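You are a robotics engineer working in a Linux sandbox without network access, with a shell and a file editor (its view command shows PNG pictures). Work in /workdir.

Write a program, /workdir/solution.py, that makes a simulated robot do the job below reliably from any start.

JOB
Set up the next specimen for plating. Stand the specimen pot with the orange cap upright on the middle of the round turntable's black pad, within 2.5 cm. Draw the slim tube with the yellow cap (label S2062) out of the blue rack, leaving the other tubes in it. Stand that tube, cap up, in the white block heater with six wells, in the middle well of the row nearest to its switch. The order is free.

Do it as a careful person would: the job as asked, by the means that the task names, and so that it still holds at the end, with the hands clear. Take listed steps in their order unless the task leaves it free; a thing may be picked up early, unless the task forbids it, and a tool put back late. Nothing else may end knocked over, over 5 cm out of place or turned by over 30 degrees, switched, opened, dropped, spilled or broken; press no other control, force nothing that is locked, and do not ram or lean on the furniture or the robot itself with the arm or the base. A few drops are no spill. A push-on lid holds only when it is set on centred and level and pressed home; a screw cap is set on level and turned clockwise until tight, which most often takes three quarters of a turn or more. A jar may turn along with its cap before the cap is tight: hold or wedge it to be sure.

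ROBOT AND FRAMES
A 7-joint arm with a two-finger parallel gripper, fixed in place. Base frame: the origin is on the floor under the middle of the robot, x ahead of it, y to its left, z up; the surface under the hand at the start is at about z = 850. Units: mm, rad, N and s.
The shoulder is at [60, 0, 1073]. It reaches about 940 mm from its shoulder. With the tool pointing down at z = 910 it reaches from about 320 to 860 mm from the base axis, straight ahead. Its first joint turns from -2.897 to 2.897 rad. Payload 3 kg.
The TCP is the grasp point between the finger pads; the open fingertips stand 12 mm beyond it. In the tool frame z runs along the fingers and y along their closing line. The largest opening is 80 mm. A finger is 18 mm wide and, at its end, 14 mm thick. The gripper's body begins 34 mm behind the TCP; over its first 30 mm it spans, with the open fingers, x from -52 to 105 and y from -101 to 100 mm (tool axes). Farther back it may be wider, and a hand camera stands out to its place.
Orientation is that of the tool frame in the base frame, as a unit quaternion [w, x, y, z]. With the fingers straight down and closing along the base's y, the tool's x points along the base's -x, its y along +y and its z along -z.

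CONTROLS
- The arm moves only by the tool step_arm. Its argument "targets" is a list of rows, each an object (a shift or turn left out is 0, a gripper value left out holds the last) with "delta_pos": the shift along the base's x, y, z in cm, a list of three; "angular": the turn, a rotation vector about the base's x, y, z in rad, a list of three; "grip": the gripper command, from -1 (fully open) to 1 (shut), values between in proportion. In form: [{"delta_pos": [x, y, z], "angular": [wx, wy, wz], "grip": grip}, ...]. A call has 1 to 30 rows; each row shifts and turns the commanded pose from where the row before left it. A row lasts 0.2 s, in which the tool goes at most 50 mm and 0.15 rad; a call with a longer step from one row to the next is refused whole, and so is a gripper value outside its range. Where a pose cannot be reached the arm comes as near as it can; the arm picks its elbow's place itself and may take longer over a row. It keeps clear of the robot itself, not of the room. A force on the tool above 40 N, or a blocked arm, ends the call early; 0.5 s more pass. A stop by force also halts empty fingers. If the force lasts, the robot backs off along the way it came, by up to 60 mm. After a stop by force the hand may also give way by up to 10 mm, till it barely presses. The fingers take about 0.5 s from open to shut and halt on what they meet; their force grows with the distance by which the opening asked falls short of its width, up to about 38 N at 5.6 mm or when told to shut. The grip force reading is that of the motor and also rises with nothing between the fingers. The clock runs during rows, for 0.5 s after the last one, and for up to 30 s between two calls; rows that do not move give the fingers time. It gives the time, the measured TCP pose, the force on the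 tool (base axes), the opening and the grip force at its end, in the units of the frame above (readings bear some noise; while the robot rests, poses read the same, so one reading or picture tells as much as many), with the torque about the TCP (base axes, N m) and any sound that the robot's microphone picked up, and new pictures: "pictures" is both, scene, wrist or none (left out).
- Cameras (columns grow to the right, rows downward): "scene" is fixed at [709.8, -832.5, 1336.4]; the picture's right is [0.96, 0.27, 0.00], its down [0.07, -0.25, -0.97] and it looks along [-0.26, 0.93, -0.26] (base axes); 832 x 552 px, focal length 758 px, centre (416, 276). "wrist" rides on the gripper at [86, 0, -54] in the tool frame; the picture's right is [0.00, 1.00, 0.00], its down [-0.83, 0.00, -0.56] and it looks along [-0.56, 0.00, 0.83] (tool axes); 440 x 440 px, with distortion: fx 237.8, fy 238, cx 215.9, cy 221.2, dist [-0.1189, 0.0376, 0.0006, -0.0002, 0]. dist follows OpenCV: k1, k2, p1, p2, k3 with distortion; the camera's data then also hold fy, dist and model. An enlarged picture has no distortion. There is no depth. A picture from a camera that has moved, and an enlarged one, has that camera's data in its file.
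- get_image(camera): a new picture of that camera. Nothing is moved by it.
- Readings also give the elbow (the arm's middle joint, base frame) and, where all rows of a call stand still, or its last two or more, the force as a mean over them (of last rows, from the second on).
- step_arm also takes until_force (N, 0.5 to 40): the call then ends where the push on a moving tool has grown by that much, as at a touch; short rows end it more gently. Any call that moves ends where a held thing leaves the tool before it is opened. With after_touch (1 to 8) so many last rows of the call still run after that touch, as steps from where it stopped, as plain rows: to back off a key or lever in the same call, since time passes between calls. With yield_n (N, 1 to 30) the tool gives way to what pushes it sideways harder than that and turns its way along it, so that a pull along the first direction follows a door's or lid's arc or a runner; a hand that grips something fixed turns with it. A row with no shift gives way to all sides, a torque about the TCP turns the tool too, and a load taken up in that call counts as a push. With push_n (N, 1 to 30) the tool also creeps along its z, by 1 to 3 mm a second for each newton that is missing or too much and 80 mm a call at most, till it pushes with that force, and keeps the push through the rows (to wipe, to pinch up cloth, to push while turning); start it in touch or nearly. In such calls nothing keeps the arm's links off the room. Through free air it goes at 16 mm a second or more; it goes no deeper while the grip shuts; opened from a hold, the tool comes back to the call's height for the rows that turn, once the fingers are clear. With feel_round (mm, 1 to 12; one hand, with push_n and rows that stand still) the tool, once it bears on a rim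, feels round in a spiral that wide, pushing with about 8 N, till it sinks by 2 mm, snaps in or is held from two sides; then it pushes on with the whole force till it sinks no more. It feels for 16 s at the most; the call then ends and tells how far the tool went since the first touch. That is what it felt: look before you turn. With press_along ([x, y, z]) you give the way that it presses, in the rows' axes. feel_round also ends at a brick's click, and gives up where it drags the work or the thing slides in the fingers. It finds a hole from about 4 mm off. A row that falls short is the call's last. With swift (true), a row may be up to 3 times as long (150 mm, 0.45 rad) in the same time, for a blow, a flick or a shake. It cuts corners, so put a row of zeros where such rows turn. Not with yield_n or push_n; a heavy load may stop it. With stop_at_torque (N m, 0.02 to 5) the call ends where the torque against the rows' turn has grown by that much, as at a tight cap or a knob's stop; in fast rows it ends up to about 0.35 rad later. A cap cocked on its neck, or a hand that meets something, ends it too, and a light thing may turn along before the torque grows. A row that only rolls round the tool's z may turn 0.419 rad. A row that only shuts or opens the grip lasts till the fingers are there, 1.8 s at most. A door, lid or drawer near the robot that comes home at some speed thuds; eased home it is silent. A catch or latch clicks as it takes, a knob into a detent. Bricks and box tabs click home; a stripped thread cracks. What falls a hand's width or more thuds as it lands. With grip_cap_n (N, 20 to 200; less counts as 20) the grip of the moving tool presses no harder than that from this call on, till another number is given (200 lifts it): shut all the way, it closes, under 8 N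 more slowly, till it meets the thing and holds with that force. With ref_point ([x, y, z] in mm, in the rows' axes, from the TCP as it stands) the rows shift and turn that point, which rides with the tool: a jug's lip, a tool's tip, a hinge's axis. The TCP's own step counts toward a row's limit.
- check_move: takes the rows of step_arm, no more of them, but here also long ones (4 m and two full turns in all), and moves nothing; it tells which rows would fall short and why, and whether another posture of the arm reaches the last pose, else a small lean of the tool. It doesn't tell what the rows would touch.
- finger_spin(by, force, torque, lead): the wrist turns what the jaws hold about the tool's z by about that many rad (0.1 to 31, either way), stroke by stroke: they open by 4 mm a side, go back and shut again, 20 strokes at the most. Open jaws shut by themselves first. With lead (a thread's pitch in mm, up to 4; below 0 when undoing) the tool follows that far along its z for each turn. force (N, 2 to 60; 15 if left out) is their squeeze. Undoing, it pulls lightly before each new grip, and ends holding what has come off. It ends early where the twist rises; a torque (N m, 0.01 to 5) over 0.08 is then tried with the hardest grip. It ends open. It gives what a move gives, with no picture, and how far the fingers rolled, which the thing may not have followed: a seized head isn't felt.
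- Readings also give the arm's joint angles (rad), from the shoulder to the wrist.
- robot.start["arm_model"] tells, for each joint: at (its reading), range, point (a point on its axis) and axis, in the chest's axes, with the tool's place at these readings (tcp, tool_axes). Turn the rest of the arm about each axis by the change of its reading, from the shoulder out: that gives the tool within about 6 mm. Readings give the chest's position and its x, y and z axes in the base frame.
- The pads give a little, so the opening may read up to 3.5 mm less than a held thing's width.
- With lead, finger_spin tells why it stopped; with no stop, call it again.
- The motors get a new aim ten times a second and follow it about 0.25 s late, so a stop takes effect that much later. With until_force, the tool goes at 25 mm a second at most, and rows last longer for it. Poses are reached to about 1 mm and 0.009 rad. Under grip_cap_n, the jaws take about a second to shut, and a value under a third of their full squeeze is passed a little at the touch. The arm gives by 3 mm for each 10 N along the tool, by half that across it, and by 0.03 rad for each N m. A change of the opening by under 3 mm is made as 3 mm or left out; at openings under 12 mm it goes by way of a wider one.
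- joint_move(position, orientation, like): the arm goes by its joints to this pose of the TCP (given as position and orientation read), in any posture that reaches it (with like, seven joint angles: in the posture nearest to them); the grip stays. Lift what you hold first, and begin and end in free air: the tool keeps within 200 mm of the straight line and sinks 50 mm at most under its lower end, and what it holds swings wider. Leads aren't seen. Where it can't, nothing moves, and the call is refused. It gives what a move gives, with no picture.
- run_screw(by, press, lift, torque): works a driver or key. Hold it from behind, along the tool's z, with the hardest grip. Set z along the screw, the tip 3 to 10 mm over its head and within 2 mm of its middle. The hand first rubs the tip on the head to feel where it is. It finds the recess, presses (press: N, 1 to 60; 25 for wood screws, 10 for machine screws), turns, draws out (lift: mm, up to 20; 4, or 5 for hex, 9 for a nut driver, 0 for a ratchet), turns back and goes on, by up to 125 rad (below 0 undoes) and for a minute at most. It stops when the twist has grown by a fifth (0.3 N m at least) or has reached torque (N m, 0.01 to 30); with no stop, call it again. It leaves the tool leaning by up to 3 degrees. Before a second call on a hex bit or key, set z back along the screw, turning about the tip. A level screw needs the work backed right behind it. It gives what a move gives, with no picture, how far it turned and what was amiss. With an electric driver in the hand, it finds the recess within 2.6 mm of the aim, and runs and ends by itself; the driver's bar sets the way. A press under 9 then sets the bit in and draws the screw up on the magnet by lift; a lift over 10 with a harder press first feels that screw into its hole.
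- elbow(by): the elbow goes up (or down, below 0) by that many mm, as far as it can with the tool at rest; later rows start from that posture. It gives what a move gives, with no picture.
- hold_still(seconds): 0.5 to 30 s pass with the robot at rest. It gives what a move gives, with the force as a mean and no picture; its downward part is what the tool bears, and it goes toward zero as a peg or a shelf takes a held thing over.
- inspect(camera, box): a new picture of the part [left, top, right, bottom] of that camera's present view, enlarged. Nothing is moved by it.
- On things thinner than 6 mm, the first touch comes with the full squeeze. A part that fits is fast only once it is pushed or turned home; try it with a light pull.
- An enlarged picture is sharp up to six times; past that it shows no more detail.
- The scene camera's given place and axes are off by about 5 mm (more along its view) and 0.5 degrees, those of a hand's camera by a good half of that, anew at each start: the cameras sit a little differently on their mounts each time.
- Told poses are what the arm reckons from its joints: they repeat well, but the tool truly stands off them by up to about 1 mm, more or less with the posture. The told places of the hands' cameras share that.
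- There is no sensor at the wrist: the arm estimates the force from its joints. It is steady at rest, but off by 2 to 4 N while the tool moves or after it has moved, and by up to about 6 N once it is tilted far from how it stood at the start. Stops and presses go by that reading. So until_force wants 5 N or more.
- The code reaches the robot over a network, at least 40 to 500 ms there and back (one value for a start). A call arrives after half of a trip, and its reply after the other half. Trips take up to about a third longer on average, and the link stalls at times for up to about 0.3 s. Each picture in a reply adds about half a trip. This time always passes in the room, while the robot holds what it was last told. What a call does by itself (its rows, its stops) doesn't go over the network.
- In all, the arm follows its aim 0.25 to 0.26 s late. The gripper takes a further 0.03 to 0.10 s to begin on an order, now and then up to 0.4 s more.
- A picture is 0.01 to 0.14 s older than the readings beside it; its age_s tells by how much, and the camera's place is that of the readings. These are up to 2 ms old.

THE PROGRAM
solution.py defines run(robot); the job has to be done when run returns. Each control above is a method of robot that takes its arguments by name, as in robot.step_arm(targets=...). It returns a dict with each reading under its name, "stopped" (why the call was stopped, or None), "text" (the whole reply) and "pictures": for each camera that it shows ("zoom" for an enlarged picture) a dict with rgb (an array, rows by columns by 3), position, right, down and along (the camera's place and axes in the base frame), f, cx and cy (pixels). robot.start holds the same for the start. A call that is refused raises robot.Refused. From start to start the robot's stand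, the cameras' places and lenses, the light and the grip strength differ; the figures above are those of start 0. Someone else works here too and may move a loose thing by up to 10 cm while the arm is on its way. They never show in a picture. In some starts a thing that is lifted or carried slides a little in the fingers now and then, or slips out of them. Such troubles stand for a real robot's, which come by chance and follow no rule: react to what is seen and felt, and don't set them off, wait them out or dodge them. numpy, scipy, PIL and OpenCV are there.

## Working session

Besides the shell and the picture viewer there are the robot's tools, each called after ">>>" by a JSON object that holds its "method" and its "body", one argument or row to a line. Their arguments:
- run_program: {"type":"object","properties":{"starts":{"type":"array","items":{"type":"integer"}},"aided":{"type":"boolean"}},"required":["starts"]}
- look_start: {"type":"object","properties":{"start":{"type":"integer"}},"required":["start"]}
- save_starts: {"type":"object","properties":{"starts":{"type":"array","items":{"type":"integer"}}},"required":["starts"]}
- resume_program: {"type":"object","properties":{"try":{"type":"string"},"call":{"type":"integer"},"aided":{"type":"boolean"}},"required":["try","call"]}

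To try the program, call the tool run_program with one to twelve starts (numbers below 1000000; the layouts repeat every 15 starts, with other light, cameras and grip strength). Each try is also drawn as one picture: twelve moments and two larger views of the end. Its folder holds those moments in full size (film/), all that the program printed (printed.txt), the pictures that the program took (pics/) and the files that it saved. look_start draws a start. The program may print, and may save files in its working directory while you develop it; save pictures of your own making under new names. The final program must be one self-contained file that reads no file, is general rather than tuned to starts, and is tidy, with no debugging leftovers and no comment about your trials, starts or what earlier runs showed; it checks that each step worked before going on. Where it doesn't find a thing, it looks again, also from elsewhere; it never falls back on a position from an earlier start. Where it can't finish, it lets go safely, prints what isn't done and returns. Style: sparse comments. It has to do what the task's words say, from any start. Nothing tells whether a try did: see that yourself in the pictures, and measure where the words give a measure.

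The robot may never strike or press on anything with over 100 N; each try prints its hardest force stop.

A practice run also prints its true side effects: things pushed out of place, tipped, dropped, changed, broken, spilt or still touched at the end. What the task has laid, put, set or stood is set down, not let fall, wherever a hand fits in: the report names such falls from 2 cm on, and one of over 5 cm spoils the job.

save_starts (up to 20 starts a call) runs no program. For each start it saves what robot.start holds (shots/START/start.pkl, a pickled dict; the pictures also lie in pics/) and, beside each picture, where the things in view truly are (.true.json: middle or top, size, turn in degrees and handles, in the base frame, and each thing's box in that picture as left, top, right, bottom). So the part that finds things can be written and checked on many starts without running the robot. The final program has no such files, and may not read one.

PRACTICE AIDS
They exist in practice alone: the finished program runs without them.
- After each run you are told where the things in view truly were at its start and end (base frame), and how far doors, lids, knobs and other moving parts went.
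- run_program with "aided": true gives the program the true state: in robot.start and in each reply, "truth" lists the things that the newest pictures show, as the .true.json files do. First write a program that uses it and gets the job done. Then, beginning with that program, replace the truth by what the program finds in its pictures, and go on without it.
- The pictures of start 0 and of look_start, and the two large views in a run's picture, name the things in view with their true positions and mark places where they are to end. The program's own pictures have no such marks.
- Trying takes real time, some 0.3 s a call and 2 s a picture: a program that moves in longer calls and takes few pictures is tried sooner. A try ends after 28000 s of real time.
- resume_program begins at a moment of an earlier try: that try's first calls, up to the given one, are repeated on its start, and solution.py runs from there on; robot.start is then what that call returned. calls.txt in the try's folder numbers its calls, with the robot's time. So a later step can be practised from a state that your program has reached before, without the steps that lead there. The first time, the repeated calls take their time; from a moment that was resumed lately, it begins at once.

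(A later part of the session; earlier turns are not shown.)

View /workdir/v/sc0.png

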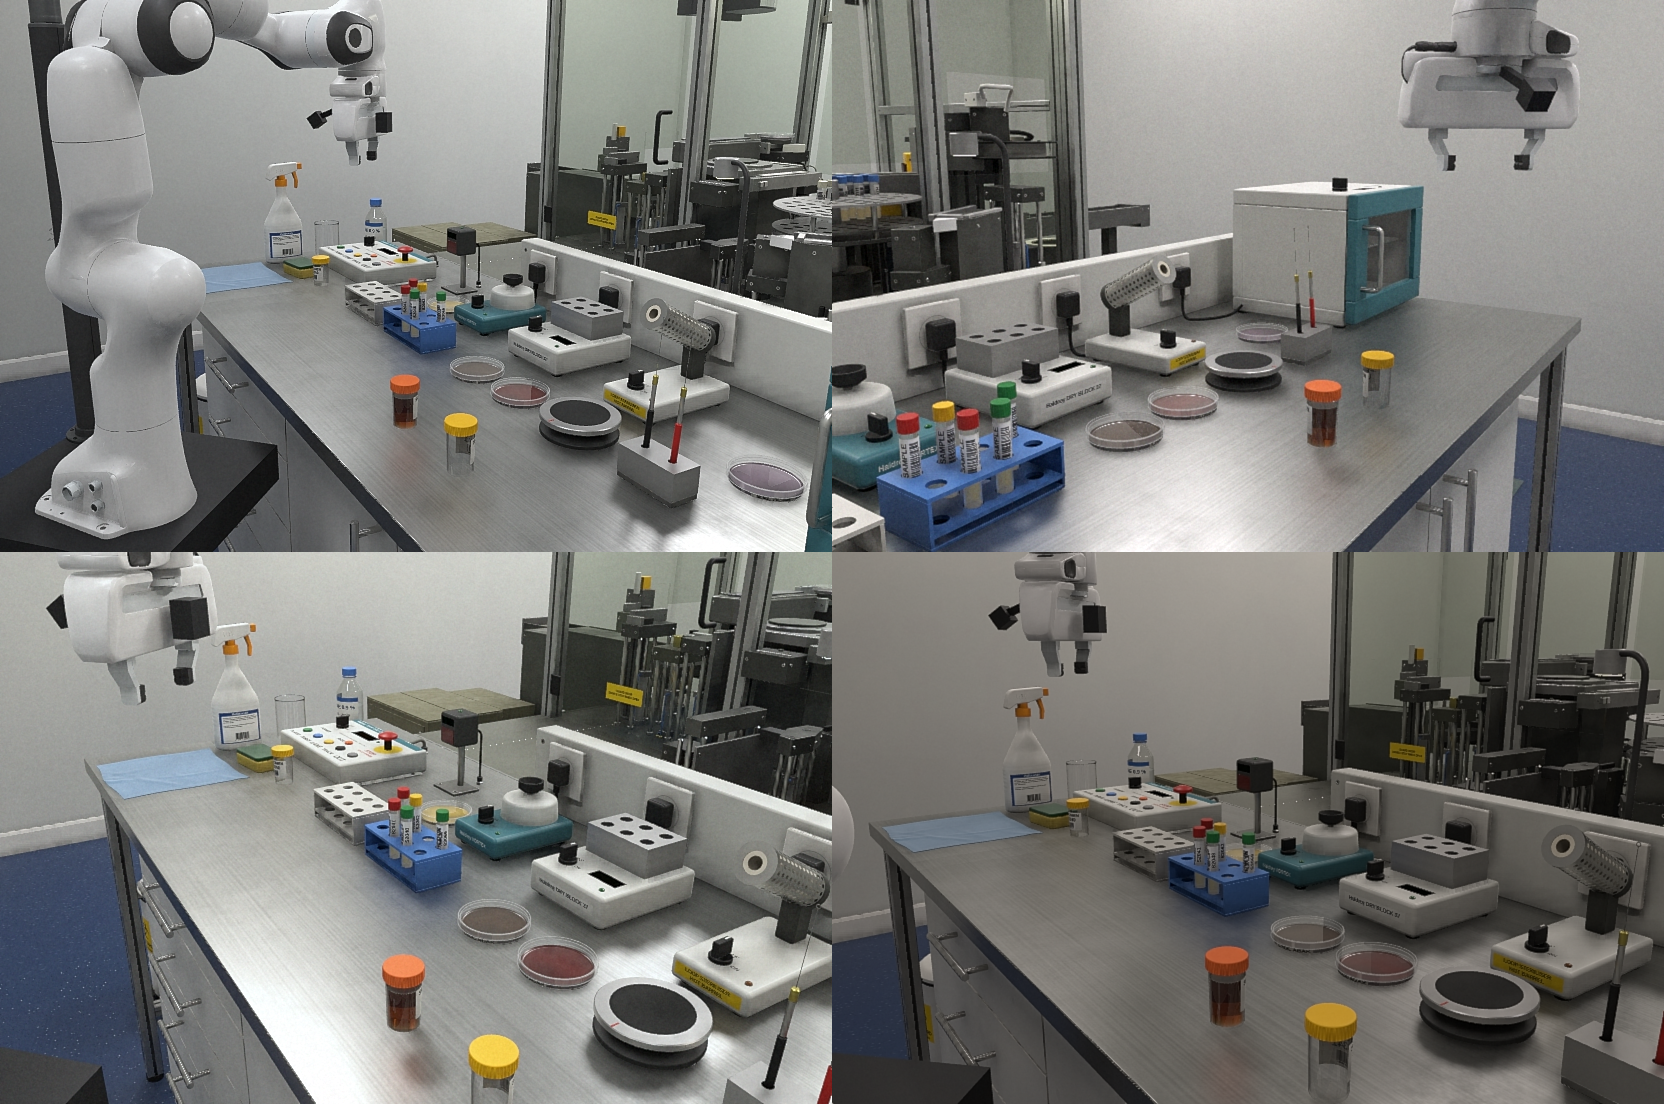

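View /workdir/v/sc1.png

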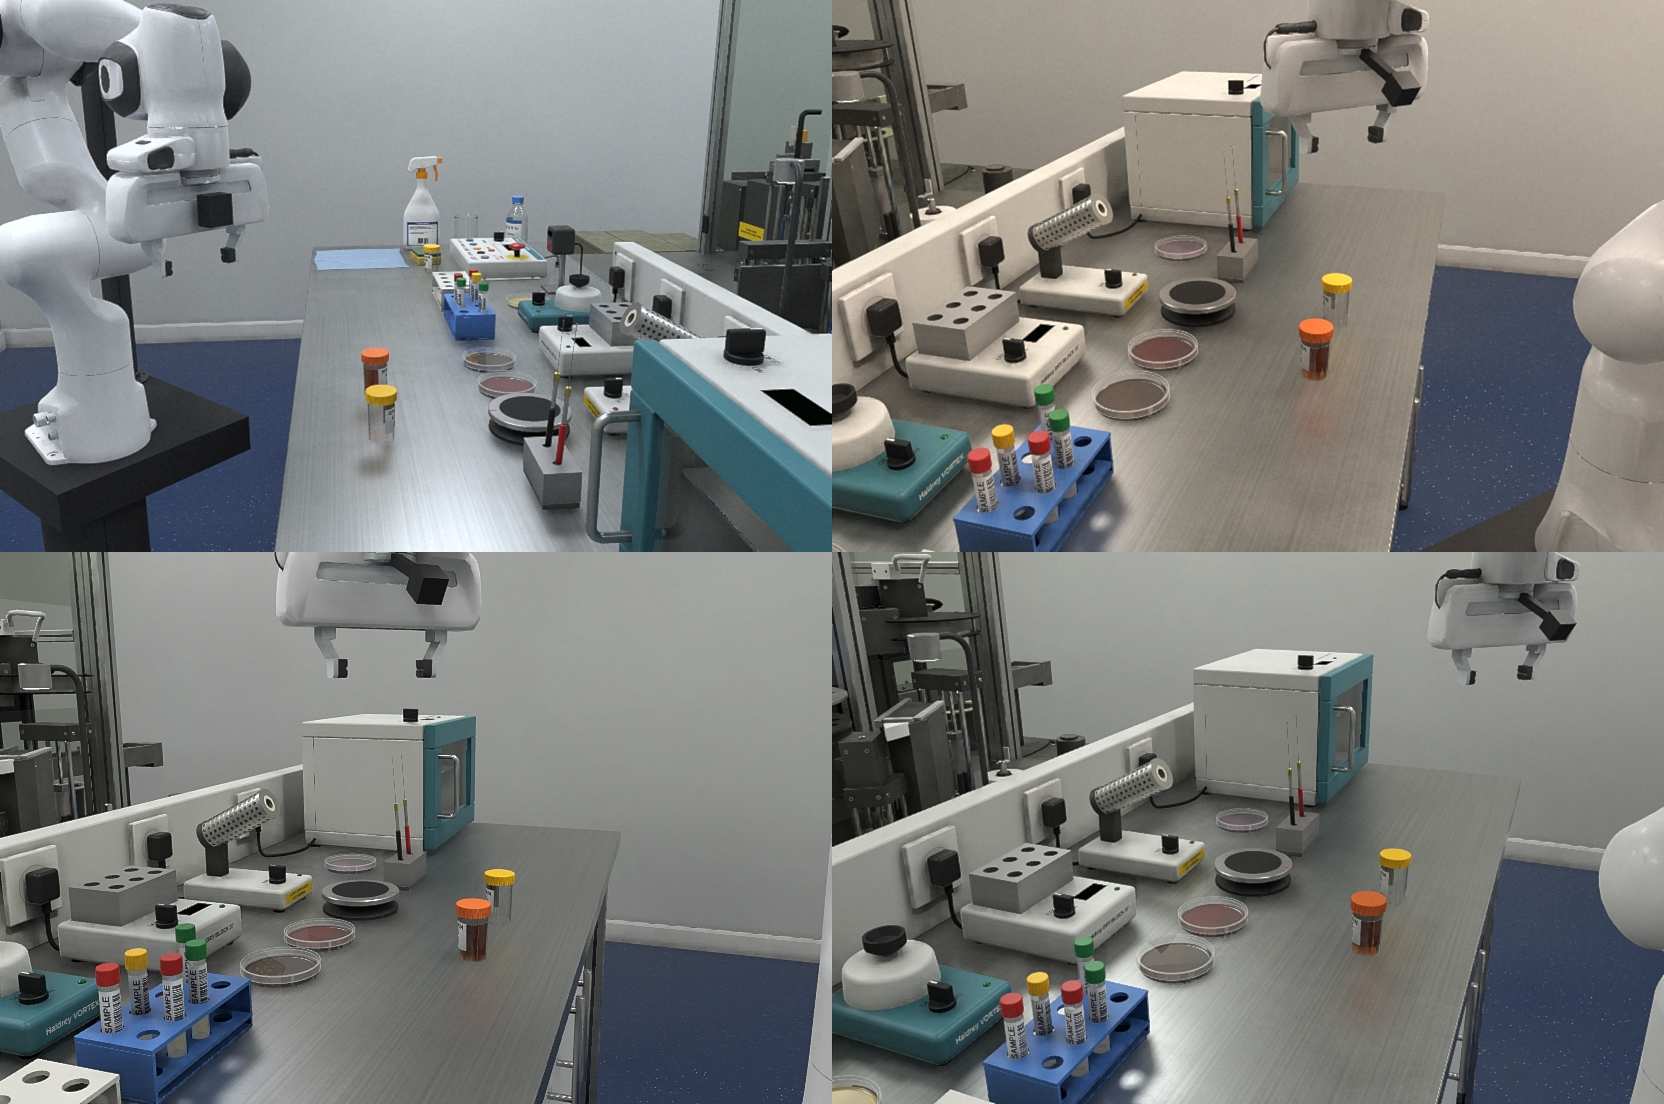

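View /workdir/v/wr.png

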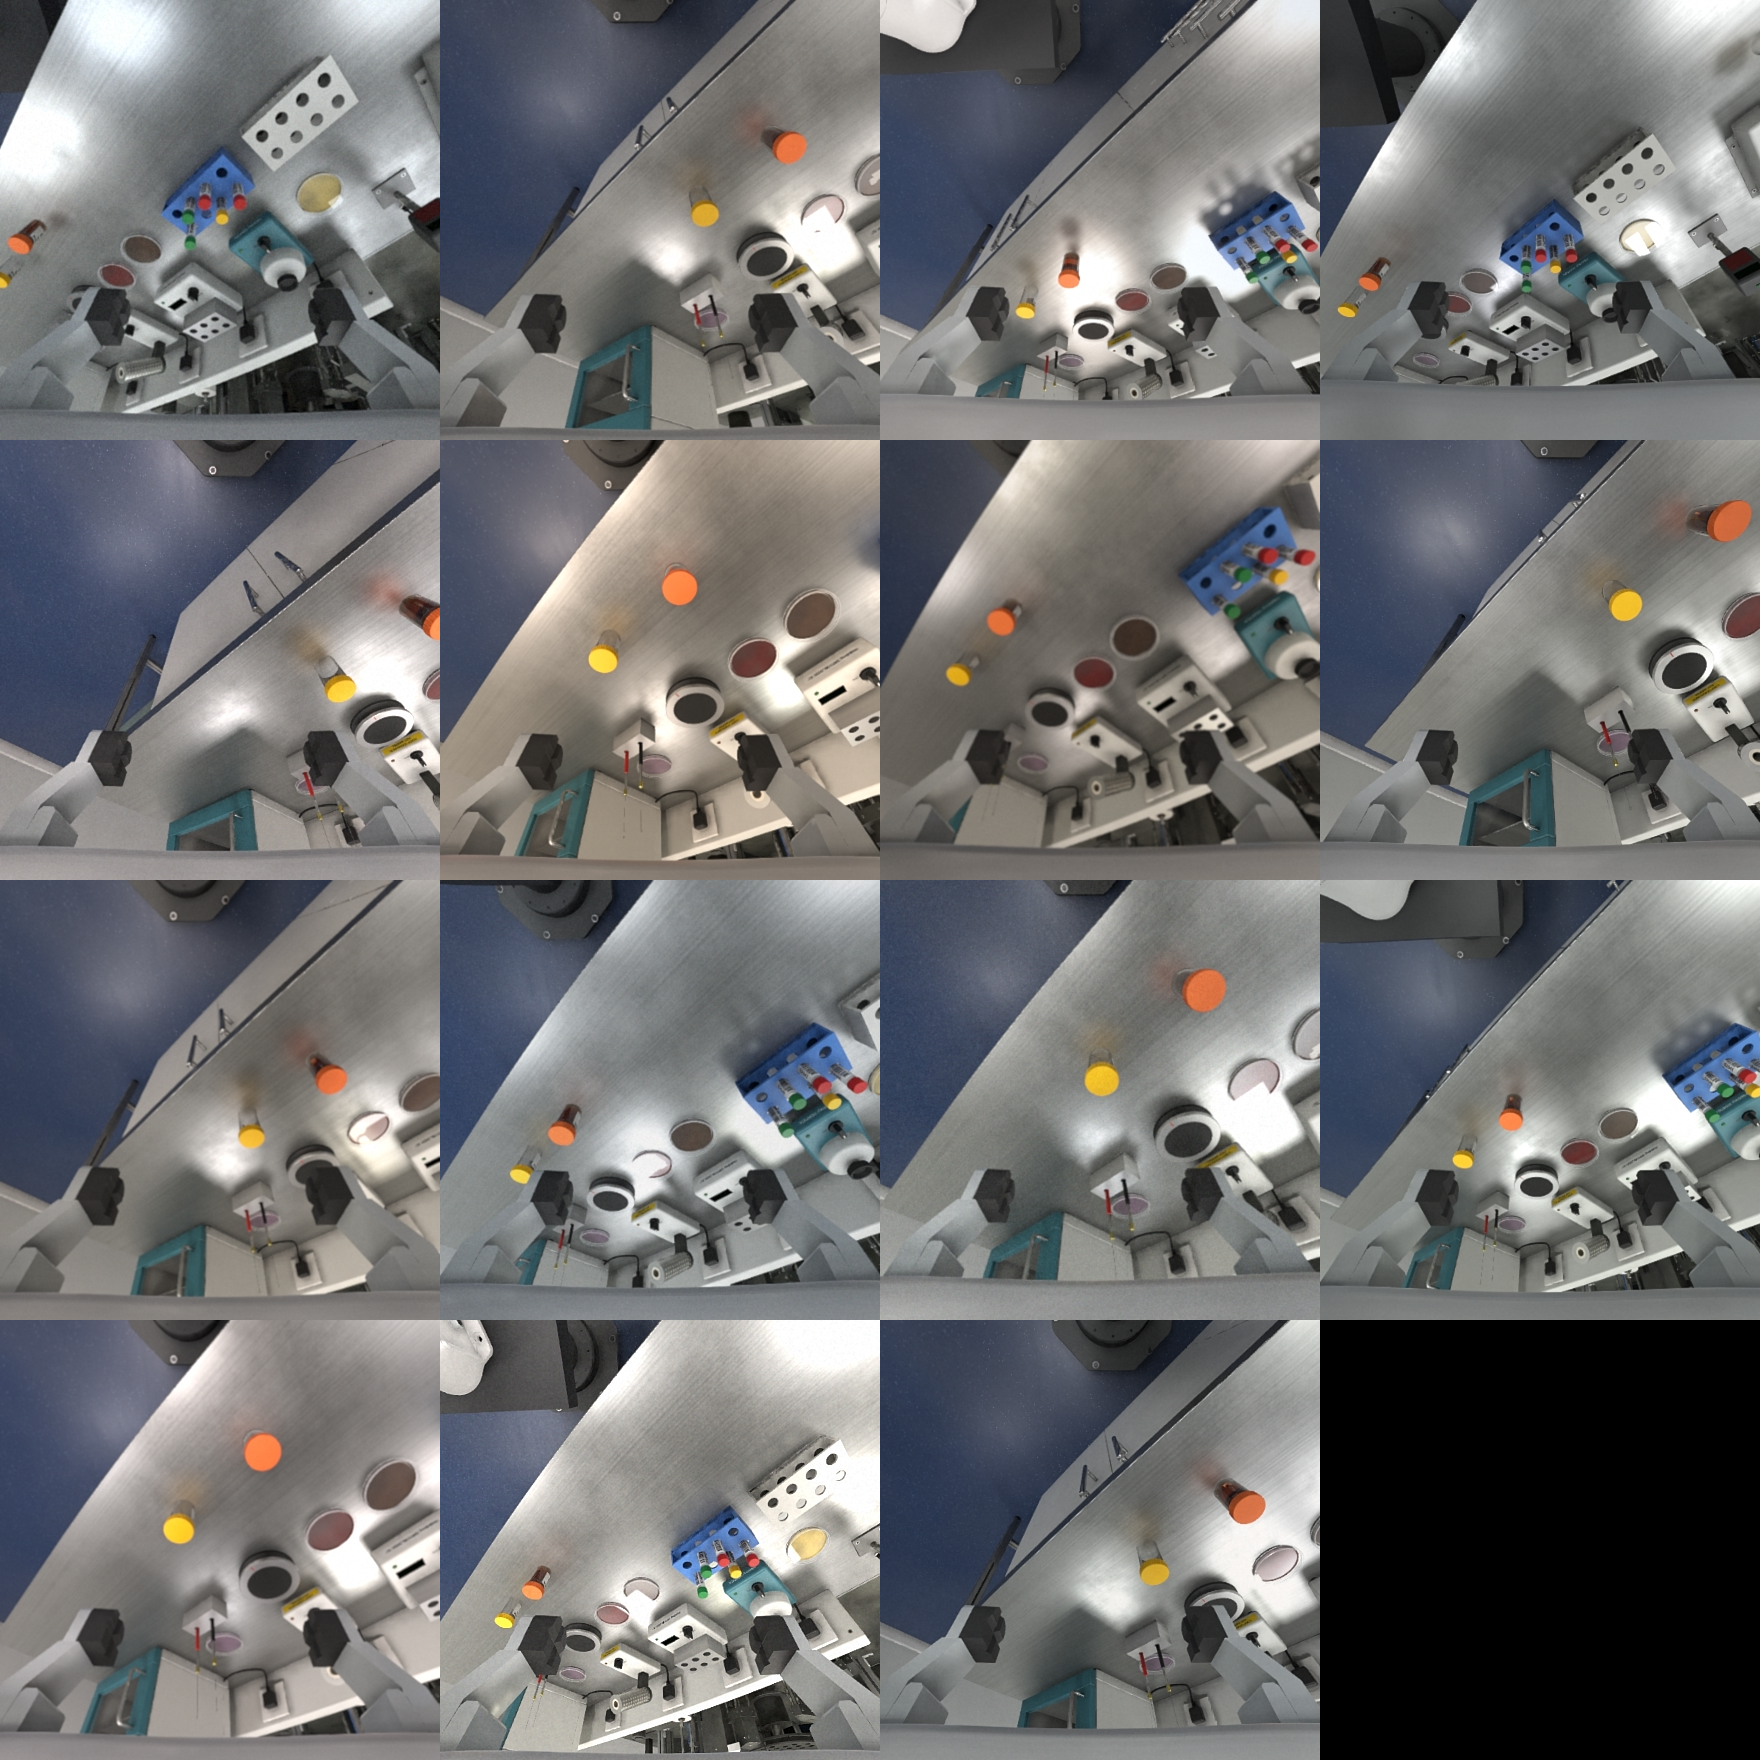

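```bash
mkdir -p /workdir/dev; cd /workdir; cat > dev/base.py <<'EOF'
import numpy as np, cv2, pickle
from scipy.spatial.transform import Rotation as Rot
np.set_printoptions(suppress=True, precision=2, linewidth=160)
SH=np.array([60.,0,1073])
def frame(az,tilt):
    a,t=np.radians([az,tilt])
    x=np.array([np.cos(t)*np.cos(a),np.cos(t)*np.sin(a),np.sin(t)])
    z=np.array([np.sin(t)*np.cos(a),np.sin(t)*np.sin(a),-np.cos(t)])
    return np.column_stack([x,np.cross(z,x),z])
def radial(p): return np.degrees(np.arctan2(p[1],p[0]-60))
class Arm:
    def __init__(s,robot):
        s.r=robot; s.last=robot.start; s.n=0; s.log=[]
        R=s.R; s.az=np.degrees(np.arctan2(R[0,1],-R[1,1]))%360; s.tilt=np.degrees(np.arcsin(R[2,0]))
    @property
    def p(s): return np.array(s.last['position'],float)
    @property
    def R(s):
        w,x,y,z=s.last['orientation']; return Rot.from_quat([x,y,z,w]).as_matrix()
    def rows(s,p,az,tilt,step=35,turn=0.13):
        p0=s.p; R0=s.R
        n=int(max(1,np.ceil(np.linalg.norm(p-p0)/step),np.ceil(np.radians(np.hypot(az-s.az,tilt-s.tilt))/turn)))
        out=[]
        for i in range(1,n+1):
            R1=frame(s.az+(az-s.az)*i/n,s.tilt+(tilt-s.tilt)*i/n)
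            out.append(dict(delta_pos=((p-p0)/n/10).tolist(),angular=Rot.from_matrix(R1@R0.T).as_rotvec().tolist())); R0=R1
        return out
    def go(s,p,az=None,tilt=None,step=35,**kw):
        az=s.az if az is None else az; tilt=s.tilt if tilt is None else tilt; p=np.array(p,float)
        rows=s.rows(p,az,tilt,step)
        for i in range(0,len(rows),30):
            s.last=s.r.step_arm(targets=rows[i:i+30],**kw)
            if s.last['stopped']: print('STOP',s.last['stopped']); break
        s.az,s.tilt=az,tilt
        print('go',p,round(az),round(tilt),'err',s.p-p,np.degrees(Rot.from_matrix(s.R@frame(az,tilt).T).as_rotvec()),'F',s.last['contact_force'],'q',s.last['joint angles'],'t',s.last['t'],'op',s.last['opening'])
    def grip(s,mm,**kw):
        s.last=s.r.step_arm(targets=[dict(grip=1-mm/40)]+[{}]*2,**kw)
        print('grip',mm,s.last['opening'],s.last['finger_force'],s.last['contact_force'])
    def snap(s,name,cam='wrist',box=None):
        r=s.r.get_image(camera=cam) if box is None else s.r.inspect(camera=cam,box=[int(b) for b in box])
        pic=list(r['pictures'].values())[0]
        pickle.dump(dict(pic=pic,state={k:v for k,v in s.last.items() if k not in('pictures',)},truth=r.get('truth'),text=r['text']),open(f'{name}.pkl','wb'))
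        return pic
def project(pic,P):
    d=np.array(P)-pic['position']; z=d@pic['along']; x=d@pic['right']/z; y=d@pic['down']/z
    if 'dist' in pic:
        k1,k2,p1,p2,k3=pic['dist']; r2=x*x+y*y; k=1+k1*r2+k2*r2*r2
        x,y=x*k+2*p1*x*y+p2*(r2+2*x*x),y*k+p1*(r2+2*y*y)+2*p2*x*y
    return np.array([pic['cx']+pic['f']*x,pic['cy']+pic.get('fy',pic['f'])*y])
def cam_tcp(c,az,tilt): return np.array(c,float)-frame(az,tilt)@np.array([86,0,-54.])
def truth(robot,name):
    for t in robot.start['truth'] if isinstance(robot.start['truth'],list) else robot.start['truth']['things']:
        if t['name']==name: return np.array(t.get('centre',t.get('top')),float)
EOF
cat > dev/e1.py <<'EOF'
def run(robot):
    a=Arm(robot)
    pot=truth(robot,'specimen pot'); pad=truth(robot,"turntable's pad"); tube=truth(robot,'sample tube'); well=truth(robot,"block heater's middle front well")
    print(pot,pad,tube,well)
    a.go([400,250,1230],392,34)
    a.snap('s0')
    print(a.last['text'])
    for tl in (25,30,35,40,45,50):
        for z in (1000,1050):
            r=robot.check_move(targets=a.rows(np.array([well[0],well[1],z]),360+radial(well),tl,step=60))
            print(tl,z,r)
    a.go([520,420,1230],360+42,34); a.snap('s1')
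    c=well-[70,60,0]; c[2]=1090
    a.go(c,360+radial(well),45); p=a.snap('h0')
    u=project(p,well+[0,0,35]); z=a.snap('h0z',box=[u[0]-60,u[1]-60,u[0]+60,u[1]+60]); print({k:(v if k!='rgb' else v.shape) for k,v in z.items()})
    c=well-[150,120,0]; c[2]=1100
    a.go(c,360+radial(well),60); p=a.snap('h1')
    u=project(p,well+[0,0,35]); z=a.snap('h1z',box=[u[0]-60,u[1]-60,u[0]+60,u[1]+60])
    a.go([tube[0]-20,tube[1],1050],360,40); p=a.snap('t0')
    a.snap('f80',box=[60,200,380,440])
    a.grip(24); a.snap('f24',box=[130,240,310,420])
    a.grip(0); a.snap('f0',box=[130,240,310,420])
    a.grip(24)
    a.go([520,237,1030],360+15,0); p=a.snap('sc','scene'); u=project(p,a.p+[0,0,50]); a.snap('sc1','scene',box=[u[0]-170,max(0,u[1]-130),u[0]+170,u[1]+130])
    a.go([520,237,1030],270+15,0); a.snap('sc2','scene',box=[u[0]-170,max(0,u[1]-130),u[0]+170,u[1]+130])
EOF
cat dev/base.py dev/e1.py > solution.py
```

```text
(no output)
```

>>> {"method": "run_program", "body": {
  "starts": [2],
  "aided": true
}}

```text
start 2: the program ran to its end; ended at 41 s after 35 calls; force stops 0; side effects: none; picture: runs/002_start2/film.png
truly, at the start (base frame, mm): specimen pot middle [520.0, 237.0, 884.0], turned 135.0 degrees; turntable's pad top [764.0, 283.0, 882.0], turned 135.0 degrees; sample tube middle [435.0, 630.0, 903.0], turned -32.0 degrees; block heater's middle front well top [735.0, 594.0, 900.0], turned 135.0 degrees; pot cap middle [520.0, 237.0, 915.0], turned 135.0 degrees; tube cap middle [435.0, 579.0, 948.0], turned -54.0 degrees; tube cap middle [409.0, 605.0, 948.0], turned -65.0 degrees; tube cap middle [486.0, 579.0, 948.0], turned -21.0 degrees; sample tube middle [435.0, 579.0, 903.0], turned -54.0 degrees; sample tube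 middle [409.0, 605.0, 903.0], turned -65.0 degrees; tube cap middle [435.0, 630.0, 948.0], turned -32.0 degrees
truly, at the end (base frame, mm): specimen pot middle [520.0, 237.0, 884.0], turned 135.0 degrees; turntable's pad top [764.0, 283.0, 882.0], turned 135.0 degrees; sample tube middle [435.0, 630.0, 903.0], turned -32.0 degrees; block heater's middle front well top [735.0, 594.0, 900.0], turned 135.0 degrees; pot cap middle [520.0, 237.0, 915.0], turned 135.0 degrees; pot cap middle [626.0, 131.0, 915.0], turned 135.0 degrees; specimen pot middle [626.0, 131.0, 884.0], turned 135.0 degrees; petri dish lid middle [665.0, 382.0, 861.0], turned -45.0 degrees; blood agar dish middle [665.0, 382.0, 857.0], turned -45.0 degrees; petri dish lid middle [580.0, 460.0, 861.0], turned -20.0 degrees; chocolate agar dish middle [580.0, 460.0, 857.0], turned -20.0 degrees; turntable disc middle [764.0, 283.0, 877.0], turned to 0.0 degrees (shut 0.0, open 360.0); plate turntable middle [764.0, 283.0, 860.0], turned -45.0 degrees; wire loop middle [855.0, 179.0, 960.0], turned 135.0 degrees; tube cap middle [486.0, 579.0, 948.0], turned -21.0 degrees; tube cap middle [435.0, 579.0, 948.0], turned -54.0 degrees
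truly, parts that move: block heater switch turns from 0 (shut) to 90 (open) degrees: 0 at the start, 0 to 0 on the way, 0 at the end; mixer cup slides from 0 (shut) to 4 (open) mm: -0 at the start, -0 to -0 on the way, -0 at the end; vortex mixer switch turns from 0 (shut) to 90 (open) degrees: 0 at the start, 0 to 0 on the way, 0 at the end; turntable disc turns from 0 (shut) to 360 (open) degrees: 0 at the start, 0 to 0 on the way, 0 at the end
each': '', 'truth': [{'name': 'specimen pot', 'centre': [520.0, 237.0, 884.0], 'size': [36.0, 34.0, 68.0], 'yaw': 135.0, 'tilt': 0, 'foot_top_z': [850.0, 918.0]}, {'name': "turntable's pad", 'top': [764.0, 283.0, 882.0], 'size': [94.0, 94.0], 'yaw': 135.0}, {'name': 'sample tube', 'centre': [435.0, 630.0, 903.0], 'size': [16.0, 16.0, 98.0], 'yaw': -32.0, 'tilt': 0, 'foot_top_z': [854.0, 952.0]}, {'name': "block heater's middle front well", 'top': [735.0, 594.0, 900.0], 'size': [19.0, 19.0], 'yaw': 135.0}, {'name': 'pot cap', 'centre': [520.0, 237.0, 915.0], 'size': [42.0, 42.0, 13.0], 'yaw': 135.0, 'tilt': 0, 'foot_top_z': [908.0, 921.0]}, {'name': 'pot cap', 'centre': [626.0, 131.0, 915.0], 'size': [42.0, 42.0, 13.0], 'yaw': 135.0, 'tilt': 0, 'foot_top_z': [908.0, 921.0]}, {'name': 'specimen pot', 'centre': [626.0, 131.0, 884.0], 'size': [36.0, 34.0, 68.0], 'yaw': 135.0, 'tilt': 0, 'foot_top_z': [850.0, 918.0]}, {'name': 'tube cap', 'centre': [435.0, 579.0, 948.0], 'size': [18.0, 18.0, 14.0], 'yaw': -54.0, 'tilt': 0, 'foot_top_z': [941.0, 955.0]}, {'name': 'tube cap', 'centre': [486.0, 579.0, 948.0], 'size': [18.0, 18.0, 14.0], 'yaw': -21.0, 'tilt': 0, 'foot_top_z': [941.0, 955.0]}], 'pictures': {}}
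go [ 520.  420. 1230.] 402 34 err [ 0.1 -1.9  0.8] [-0.29 -0.34 -0.22] F [-1.7, 2.4, 0.2] q [1.258, -0.141, -0.496, 2.018, -0.138, 0.658, -3.044] t 14.4 op 80.0
go [ 665.  534. 1090.] 401 45 err [-0.3  2.   0.5] [0.12 0.58 0.1 ] F [-1.7, 1.3, -0.6] q [1.007, 0.55, -0.314, 1.58, 0.422, 0.271, -3.421] t 18.0 op 80.0
{'position': array([ 682.5,  550.1, 1190.1]), 'right': array([ 0.66, -0.75, -0.01]), 'down': array([-0.74, -0.65, -0.18]), 'along': array([ 0.13,  0.13, -0.98]), 'f': 853.8, 'cx': 208.3, 'cy': 291.2, 'age_s': 0.045, 'rgb': (440, 440, 3)}
go [ 585.  474. 1100.] 401 60 err [-1.2  0.5 -0.4] [ 0.24 -0.49 -0.2 ] F [-2.7, 2.1, 0.0] q [0.723, 0.276, 0.056, 2.129, 0.188, -0.325, -3.307] t 20.7 op 80.0
go [ 415.  630. 1050.] 360 40 err [ 1.3 -0.4 -0.9] [-0.11  0.12 -0.04] F [-1.6, 0.2, 0.8] q [2.173, 1.143, -1.435, 1.637, 0.656, 0.878, -2.33] t 25.4 op 80.0
grip 24 23.6 0.0 [-1.7, 0.1, 0.7]
grip 0 0.0 17.0 [-1.6, 0.2, 0.8]
grip 24 23.9 0.1 [-1.6, 0.2, 0.8]
go [ 520.  237. 1030.] 375 0 err [ 0.9 -0.7  0.2] [0.34 0.04 0.17] F [0.4, 0.8, 1.0] q [2.091, 0.429, -1.705, 2.208, 0.499, 1.051, -3.299] t 36.1 op 23.9
go [ 520.  237. 1030.] 285 0 err [0.2 1.  0.4] [ 0.16  0.02 -0.05] F [0.2, 0.1, 0.2] q [1.991, 0.789, -1.717, 2.169, 0.834, 1.255, -1.944] t 40.7 op 23.9
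```

```bash
cd /workdir/runs/002_start2; ls . pics; cut -c1-700 printed.txt | sed -n 1,32p; cat calls.txt | cut -c1-150 | head -8
```

```text
.:
calls.txt
f0.pkl
f24.pkl
f80.pkl
film
film.png
h0.pkl
h0z.pkl
h1.pkl
h1z.pkl
pics
printed.txt
s0.pkl
s1.pkl
sc.pkl
sc1.pkl
sc2.pkl
solution.py
t0.pkl

pics:
000_scene.json
000_scene.png
000_wrist.json
000_wrist.png
003_wrist.json
003_wrist.png
018_wrist.json
018_wrist.png
021_wrist.json
021_wrist.png
022_zoom.json
022_zoom.png
024_wrist.json
024_wrist.png
025_zoom.json
025_zoom.png
028_wrist.json
028_wrist.png
029_zoom.json
029_zoom.png
031_zoom.json
031_zoom.png
034_zoom.json
034_zoom.png
038_scene.json
038_scene.png
039_zoom.json
039_zoom.png
041_zoom.json
041_zoom.png
[520. 237. 884.] [764. 283. 882.] [435. 630. 903.] [735. 594. 900.]
go [ 400.  250. 1230.] 392 34 err [-0.4 -1.2  0.9] [0.21 0.06 0.23] F [-2.6, 1.8, 0.2] q [1.023, -0.806, -0.302, 2.545, -0.436, 0.82, -2.751] t 6.5 op 80.0
t: 6.5
position: [399.6, 248.8, 1230.9]
orientation: [-0.083, 0.919, 0.265, 0.281]
contact_force: [-2.6, 1.8, 0.2]
torque: [-0.18, -0.35, -0.34]
opening: 80.0
finger_force: 0.0
joint angles: [1.023, -0.806, -0.302, 2.545, -0.436, 0.82, -2.751]
elbow: [-9.2, -161.0, 1348.9]
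joints allow a turn about the tool's z of: [5.061, -1.396]
chest position: [-0.1, -0.1, 1073.0]
chest axes: [[1.0, 0.0, 0.0], [0.0, 1.0, 0.0], [0.0, 0.0, 1.0]]
25 1000 {'stopped': None, 'text': 'would fall short: row 9 (row 9: the arm is stretched; short by 19.0 mm and 0.0 rad; no clear posture reaches the last pose from here)', 'would fall short': 'row 9 (row 9: the arm is stretched; short by 19.0 mm and 0.0 rad; no clear posture reaches the last pose from here)', 'truth': [{'name': 'specimen pot', 'centre': [520.0, 237.0, 884.0], 'size': [36.0, 34.0, 68.0], 'yaw': 135.0, 'tilt': 0, 'foot_top_z': [850.0, 918.0]}, {'name': "turntable's pad", 'top': [764.0, 283.0, 882.0], 'size': [94.0, 94.0], 'yaw': 135.0}, {'name': 'sample tube', 'centre': [435.0, 630.0, 903.0], 'size': [16.0, 16.0, 98.0], 'yaw': -32.0, 'tilt': 0, 'foot_top_z': [854.0, 952.0]}, {'
25 1050 {'stopped': None, 'text': 'would fall short: row 9 (row 9: the arm is stretched; short by 26.0 mm and 0.017 rad; no clear posture reaches the last pose from here)', 'would fall short': 'row 9 (row 9: the arm is stretched; short by 26.0 mm and 0.017 rad; no clear posture reaches the last pose from here)', 'truth': [{'name': 'specimen pot', 'centre': [520.0, 237.0, 884.0], 'size': [36.0, 34.0, 68.0], 'yaw': 135.0, 'tilt': 0, 'foot_top_z': [850.0, 918.0]}, {'name': "turntable's pad", 'top': [764.0, 283.0, 882.0], 'size': [94.0, 94.0], 'yaw': 135.0}, {'name': 'sample tube', 'centre': [435.0, 630.0, 903.0], 'size': [16.0, 16.0, 98.0], 'yaw': -32.0, 'tilt': 0, 'foot_top_z': [854.0, 952.0]}
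30 1000 {'stopped': None, 'text': 'every row is in reach', 'every row is in reach': '', 'truth': [{'name': 'specimen pot', 'centre': [520.0, 237.0, 884.0], 'size': [36.0, 34.0, 68.0], 'yaw': 135.0, 'tilt': 0, 'foot_top_z': [850.0, 918.0]}, {'name': "turntable's pad", 'top': [764.0, 283.0, 882.0], 'size': [94.0, 94.0], 'yaw': 135.0}, {'name': 'sample tube', 'centre': [435.0, 630.0, 903.0], 'size': [16.0, 16.0, 98.0], 'yaw': -32.0, 'tilt': 0, 'foot_top_z': [854.0, 952.0]}, {'name': "block heater's middle front well", 'top': [735.0, 594.0, 900.0], 'size': [19.0, 19.0], 'yaw': 135.0}, {'name': 'pot cap', 'centre': [520.0, 237.0, 915.0], 'size': [42.0, 42.0, 13.0], 'yaw': 135.0, 'tilt': 0, 'foot_
30 1050 {'stopped': None, 'text': 'would fall short: row 9 (row 9: the arm is stretched; short by 10.0 mm and 0.0 rad; no clear posture reaches the last pose from here)', 'would fall short': 'row 9 (row 9: the arm is stretched; short by 10.0 mm and 0.0 rad; no clear posture reaches the last pose from here)', 'truth': [{'name': 'specimen pot', 'centre': [520.0, 237.0, 884.0], 'size': [36.0, 34.0, 68.0], 'yaw': 135.0, 'tilt': 0, 'foot_top_z': [850.0, 918.0]}, {'name': "turntable's pad", 'top': [764.0, 283.0, 882.0], 'size': [94.0, 94.0], 'yaw': 135.0}, {'name': 'sample tube', 'centre': [435.0, 630.0, 903.0], 'size': [16.0, 16.0, 98.0], 'yaw': -32.0, 'tilt': 0, 'foot_top_z': [854.0, 952.0]}, {'
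35 1000 {'stopped': None, 'text': 'every row is in reach', 'every row is in reach': '', 'truth': [{'name': 'specimen pot', 'centre': [520.0, 237.0, 884.0], 'size': [36.0, 34.0, 68.0], 'yaw': 135.0, 'tilt': 0, 'foot_top_z': [850.0, 918.0]}, {'name': "turntable's pad", 'top': [764.0, 283.0, 882.0], 'size': [94.0, 94.0], 'yaw': 135.0}, {'name': 'sample tube', 'centre': [435.0, 630.0, 903.0], 'size': [16.0, 16.0, 98.0], 'yaw': -32.0, 'tilt': 0, 'foot_top_z': [854.0, 952.0]}, {'name': "block heater's middle front well", 'top': [735.0, 594.0, 900.0], 'size': [19.0, 19.0], 'yaw': 135.0}, {'name': 'pot cap', 'centre': [520.0, 237.0, 915.0], 'size': [42.0, 42.0, 13.0], 'yaw': 135.0, 'tilt': 0, 'foot_
35 1050 {'stopped': None, 'text': 'every row is in reach', 'every row is in reach': '', 'truth': [{'name': 'specimen pot', 'centre': [520.0, 237.0, 884.0], 'size': [36.0, 34.0, 68.0], 'yaw': 135.0, 'tilt': 0, 'foot_top_z': [850.0, 918.0]}, {'name': "turntable's pad", 'top': [764.0, 283.0, 882.0], 'size': [94.0, 94.0], 'yaw': 135.0}, {'name': 'sample tube', 'centre': [435.0, 630.0, 903.0], 'size': [16.0, 16.0, 98.0], 'yaw': -32.0, 'tilt': 0, 'foot_top_z': [854.0, 952.0]}, {'name': "block heater's middle front well", 'top': [735.0, 594.0, 900.0], 'size': [19.0, 19.0], 'yaw': 135.0}, {'name': 'pot cap', 'centre': [520.0, 237.0, 915.0], 'size': [42.0, 42.0, 13.0], 'yaw': 135.0, 'tilt': 0, 'foot_
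40 1000 {'stopped': None, 'text': 'every row is in reach', 'every row is in reach': '', 'truth': [{'name': 'specimen pot', 'centre': [520.0, 237.0, 884.0], 'size': [36.0, 34.0, 68.0], 'yaw': 135.0, 'tilt': 0, 'foot_top_z': [850.0, 918.0]}, {'name': "turntable's pad", 'top': [764.0, 283.0, 882.0], 'size': [94.0, 94.0], 'yaw': 135.0}, {'name': 'sample tube', 'centre': [435.0, 630.0, 903.0], 'size': [16.0, 16.0, 98.0], 'yaw': -32.0, 'tilt': 0, 'foot_top_z': [854.0, 952.0]}, {'name': "block heater's middle front well", 'top': [735.0, 594.0, 900.0], 'size': [19.0, 19.0], 'yaw': 135.0}, {'name': 'pot cap', 'centre': [520.0, 237.0, 915.0], 'size': [42.0, 42.0, 13.0], 'yaw': 135.0, 'tilt': 0, 'foot_
40 1050 {'stopped': None, 'text': 'every row is in reach', 'every row is in reach': '', 'truth': [{'name': 'specimen pot', 'centre': [520.0, 237.0, 884.0], 'size': [36.0, 34.0, 68.0], 'yaw': 135.0, 'tilt': 0, 'foot_top_z': [850.0, 918.0]}, {'name': "turntable's pad", 'top': [764.0, 283.0, 882.0], 'size': [94.0, 94.0], 'yaw': 135.0}, {'name': 'sample tube', 'centre': [435.0, 630.0, 903.0], 'size': [16.0, 16.0, 98.0], 'yaw': -32.0, 'tilt': 0, 'foot_top_z': [854.0, 952.0]}, {'name': "block heater's middle front well", 'top': [735.0, 594.0, 900.0], 'size': [19.0, 19.0], 'yaw': 135.0}, {'name': 'pot cap', 'centre': [520.0, 237.0, 915.0], 'size': [42.0, 42.0, 13.0], 'yaw': 135.0, 'tilt': 0, 'foot_
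45 1000 {'stopped': None, 'text': 'every row is in reach', 'every row is in reach': '', 'truth': [{'name': 'specimen pot', 'centre': [520.0, 237.0, 884.0], 'size': [36.0, 34.0, 68.0], 'yaw': 135.0, 'tilt': 0, 'foot_top_z': [850.0, 918.0]}, {'name': "turntable's pad", 'top': [764.0, 283.0, 882.0], 'size': [94.0, 94.0], 'yaw': 135.0}, {'name': 'sample tube', 'centre': [435.0, 630.0, 903.0], 'size': [16.0, 16.0, 98.0], 'yaw': -32.0, 'tilt': 0, 'foot_top_z': [854.0, 952.0]}, {'name': "block heater's middle front well", 'top': [735.0, 594.0, 900.0], 'size': [19.0, 19.0], 'yaw': 135.0}, {'name': 'pot cap', 'centre': [520.0, 237.0, 915.0], 'size': [42.0, 42.0, 13.0], 'yaw': 135.0, 'tilt': 0, 'foot_
45 1050 {'stopped': None, 'text': 'every row is in reach', 'every row is in reach': '', 'truth': [{'name': 'specimen pot', 'centre': [520.0, 237.0, 884.0], 'size': [36.0, 34.0, 68.0], 'yaw': 135.0, 'tilt': 0, 'foot_top_z': [850.0, 918.0]}, {'name': "turntable's pad", 'top': [764.0, 283.0, 882.0], 'size': [94.0, 94.0], 'yaw': 135.0}, {'name': 'sample tube', 'centre': [435.0, 630.0, 903.0], 'size': [16.0, 16.0, 98.0], 'yaw': -32.0, 'tilt': 0, 'foot_top_z': [854.0, 952.0]}, {'name': "block heater's middle front well", 'top': [735.0, 594.0, 900.0], 'size': [19.0, 19.0], 'yaw': 135.0}, {'name': 'pot cap', 'centre': [520.0, 237.0, 915.0], 'size': [42.0, 42.0, 13.0], 'yaw': 135.0, 'tilt': 0, 'foot_
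50 1000 {'stopped': None, 'text': 'every row is in reach', 'every row is in reach': '', 'truth': [{'name': 'specimen pot', 'centre': [520.0, 237.0, 884.0], 'size': [36.0, 34.0, 68.0], 'yaw': 135.0, 'tilt': 0, 'foot_top_z': [850.0, 918.0]}, {'name': "turntable's pad", 'top': [764.0, 283.0, 882.0], 'size': [94.0, 94.0], 'yaw': 135.0}, {'name': 'sample tube', 'centre': [435.0, 630.0, 903.0], 'size': [16.0, 16.0, 98.0], 'yaw': -32.0, 'tilt': 0, 'foot_top_z': [854.0, 952.0]}, {'name': "block heater's middle front well", 'top': [735.0, 594.0, 900.0], 'size': [19.0, 19.0], 'yaw': 135.0}, {'name': 'pot cap', 'centre': [520.0, 237.0, 915.0], 'size': [42.0, 42.0, 13.0], 'yaw': 135.0, 'tilt': 0, 'foot_
50 1050 {'stopped': None, 'text': 'every row is in reach', 'every row is in reach': '', 'truth': [{'name': 'specimen pot', 'centre': [520.0, 237.0, 884.0], 'size': [36.0, 34.0, 68.0], 'yaw': 135.0, 'tilt': 0, 'foot_top_z': [850.0, 918.0]}, {'name': "turntable's pad", 'top': [764.0, 283.0, 882.0], 'size': [94.0, 94.0], 'yaw': 135.0}, {'name': 'sample tube', 'centre': [435.0, 630.0, 903.0], 'size': [16.0, 16.0, 98.0], 'yaw': -32.0, 'tilt': 0, 'foot_top_z': [854.0, 952.0]}, {'name': "block heater's middle front well", 'top': [735.0, 594.0, 900.0], 'size': [19.0, 19.0], 'yaw': 135.0}, {'name': 'pot cap', 'centre': [520.0, 237.0, 915.0], 'size': [42.0, 42.0, 13.0], 'yaw': 135.0, 'tilt': 0, 'foot_
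go [ 520.  420. 1230.] 402 34 err [ 0.1 -1.9  0.8] [-0.29 -0.34 -0.22] F [-1.7, 2.4, 0.2] q [1.258, -0.141, -0.496, 2.018, -0.138, 0.658, -3.044] t 14.4 op 80.0
go [ 665.  534. 1090.] 401 45 err [-0.3  2.   0.5] [0.12 0.58 0.1 ] F [-1.7, 1.3, -0.6] q [1.007, 0.55, -0.314, 1.58, 0.422, 0.271, -3.421] t 18.0 op 80.0
{'position': array([ 682.5,  550.1, 1190.1]), 'right': array([ 0.66, -0.75, -0.01]), 'down': array([-0.74, -0.65, -0.18]), 'along': array([ 0.13,  0.13, -0.98]), 'f': 853.8, 'cx': 208.3, 'cy': 291.2, 'age_s': 0.045, 'rgb': (440, 440, 3)}
go [ 585.  474. 1100.] 401 60 err [-1.2  0.5 -0.4] [ 0.24 -0.49 -0.2 ] F [-2.7, 2.1, 0.0] q [0.723, 0.276, 0.056, 2.129, 0.188, -0.325, -3.307] t 20.7 op 80.0
go [ 415.  630. 1050.] 360 40 err [ 1.3 -0.4 -0.9] [-0.11  0.12 -0.04] F [-1.6, 0.2, 0.8] q [2.173, 1.143, -1.435, 1.637, 0.656, 0.878, -2.33] t 25.4 op 80.0
grip 24 23.6 0.0 [-1.7, 0.1, 0.7]
1 6.5 s step_arm
2 6.9 s get_image
3 7.5 s check_move
4 7.8 s check_move
5 8.2 s check_move
6 8.6 s check_move
7 9.1 s check_move
8 9.4 s check_move
```

```bash
cd /workdir; cat > dev/mont.py <<'EOF'
import sys,pickle
from PIL import Image
def mont(files,out,cols=3,size=None):
    ims=[]
    for f in files:
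        im=Image.fromarray(pickle.load(open(f,'rb'))['pic']['rgb']) if f.endswith('.pkl') else Image.open(f).convert('RGB')
        if size: im=im.resize((size,int(size*im.height/im.width)),Image.LANCZOS)
        ims.append(im)
    w=max(i.width for i in ims);h=max(i.height for i in ims)
    M=Image.new('RGB',(w*cols,h*((len(ims)+cols-1)//cols)))
    for k,i in enumerate(ims): M.paste(i,(w*(k%cols),h*(k//cols)))
    M.save(out)
if __name__=='__main__':
    mont(sys.argv[4:],sys.argv[1],int(sys.argv[2]),int(sys.argv[3]) or None)
EOF
R=runs/002_start2; python3 dev/mont.py v/a.png 3 0 $R/{s0,s1,h0,h0z,h1z,t0,f80,f24,f0}.pkl; python3 dev/mont.py v/b.png 2 0 $R/{sc1,sc2}.pkl
```

```text
(no output)
```

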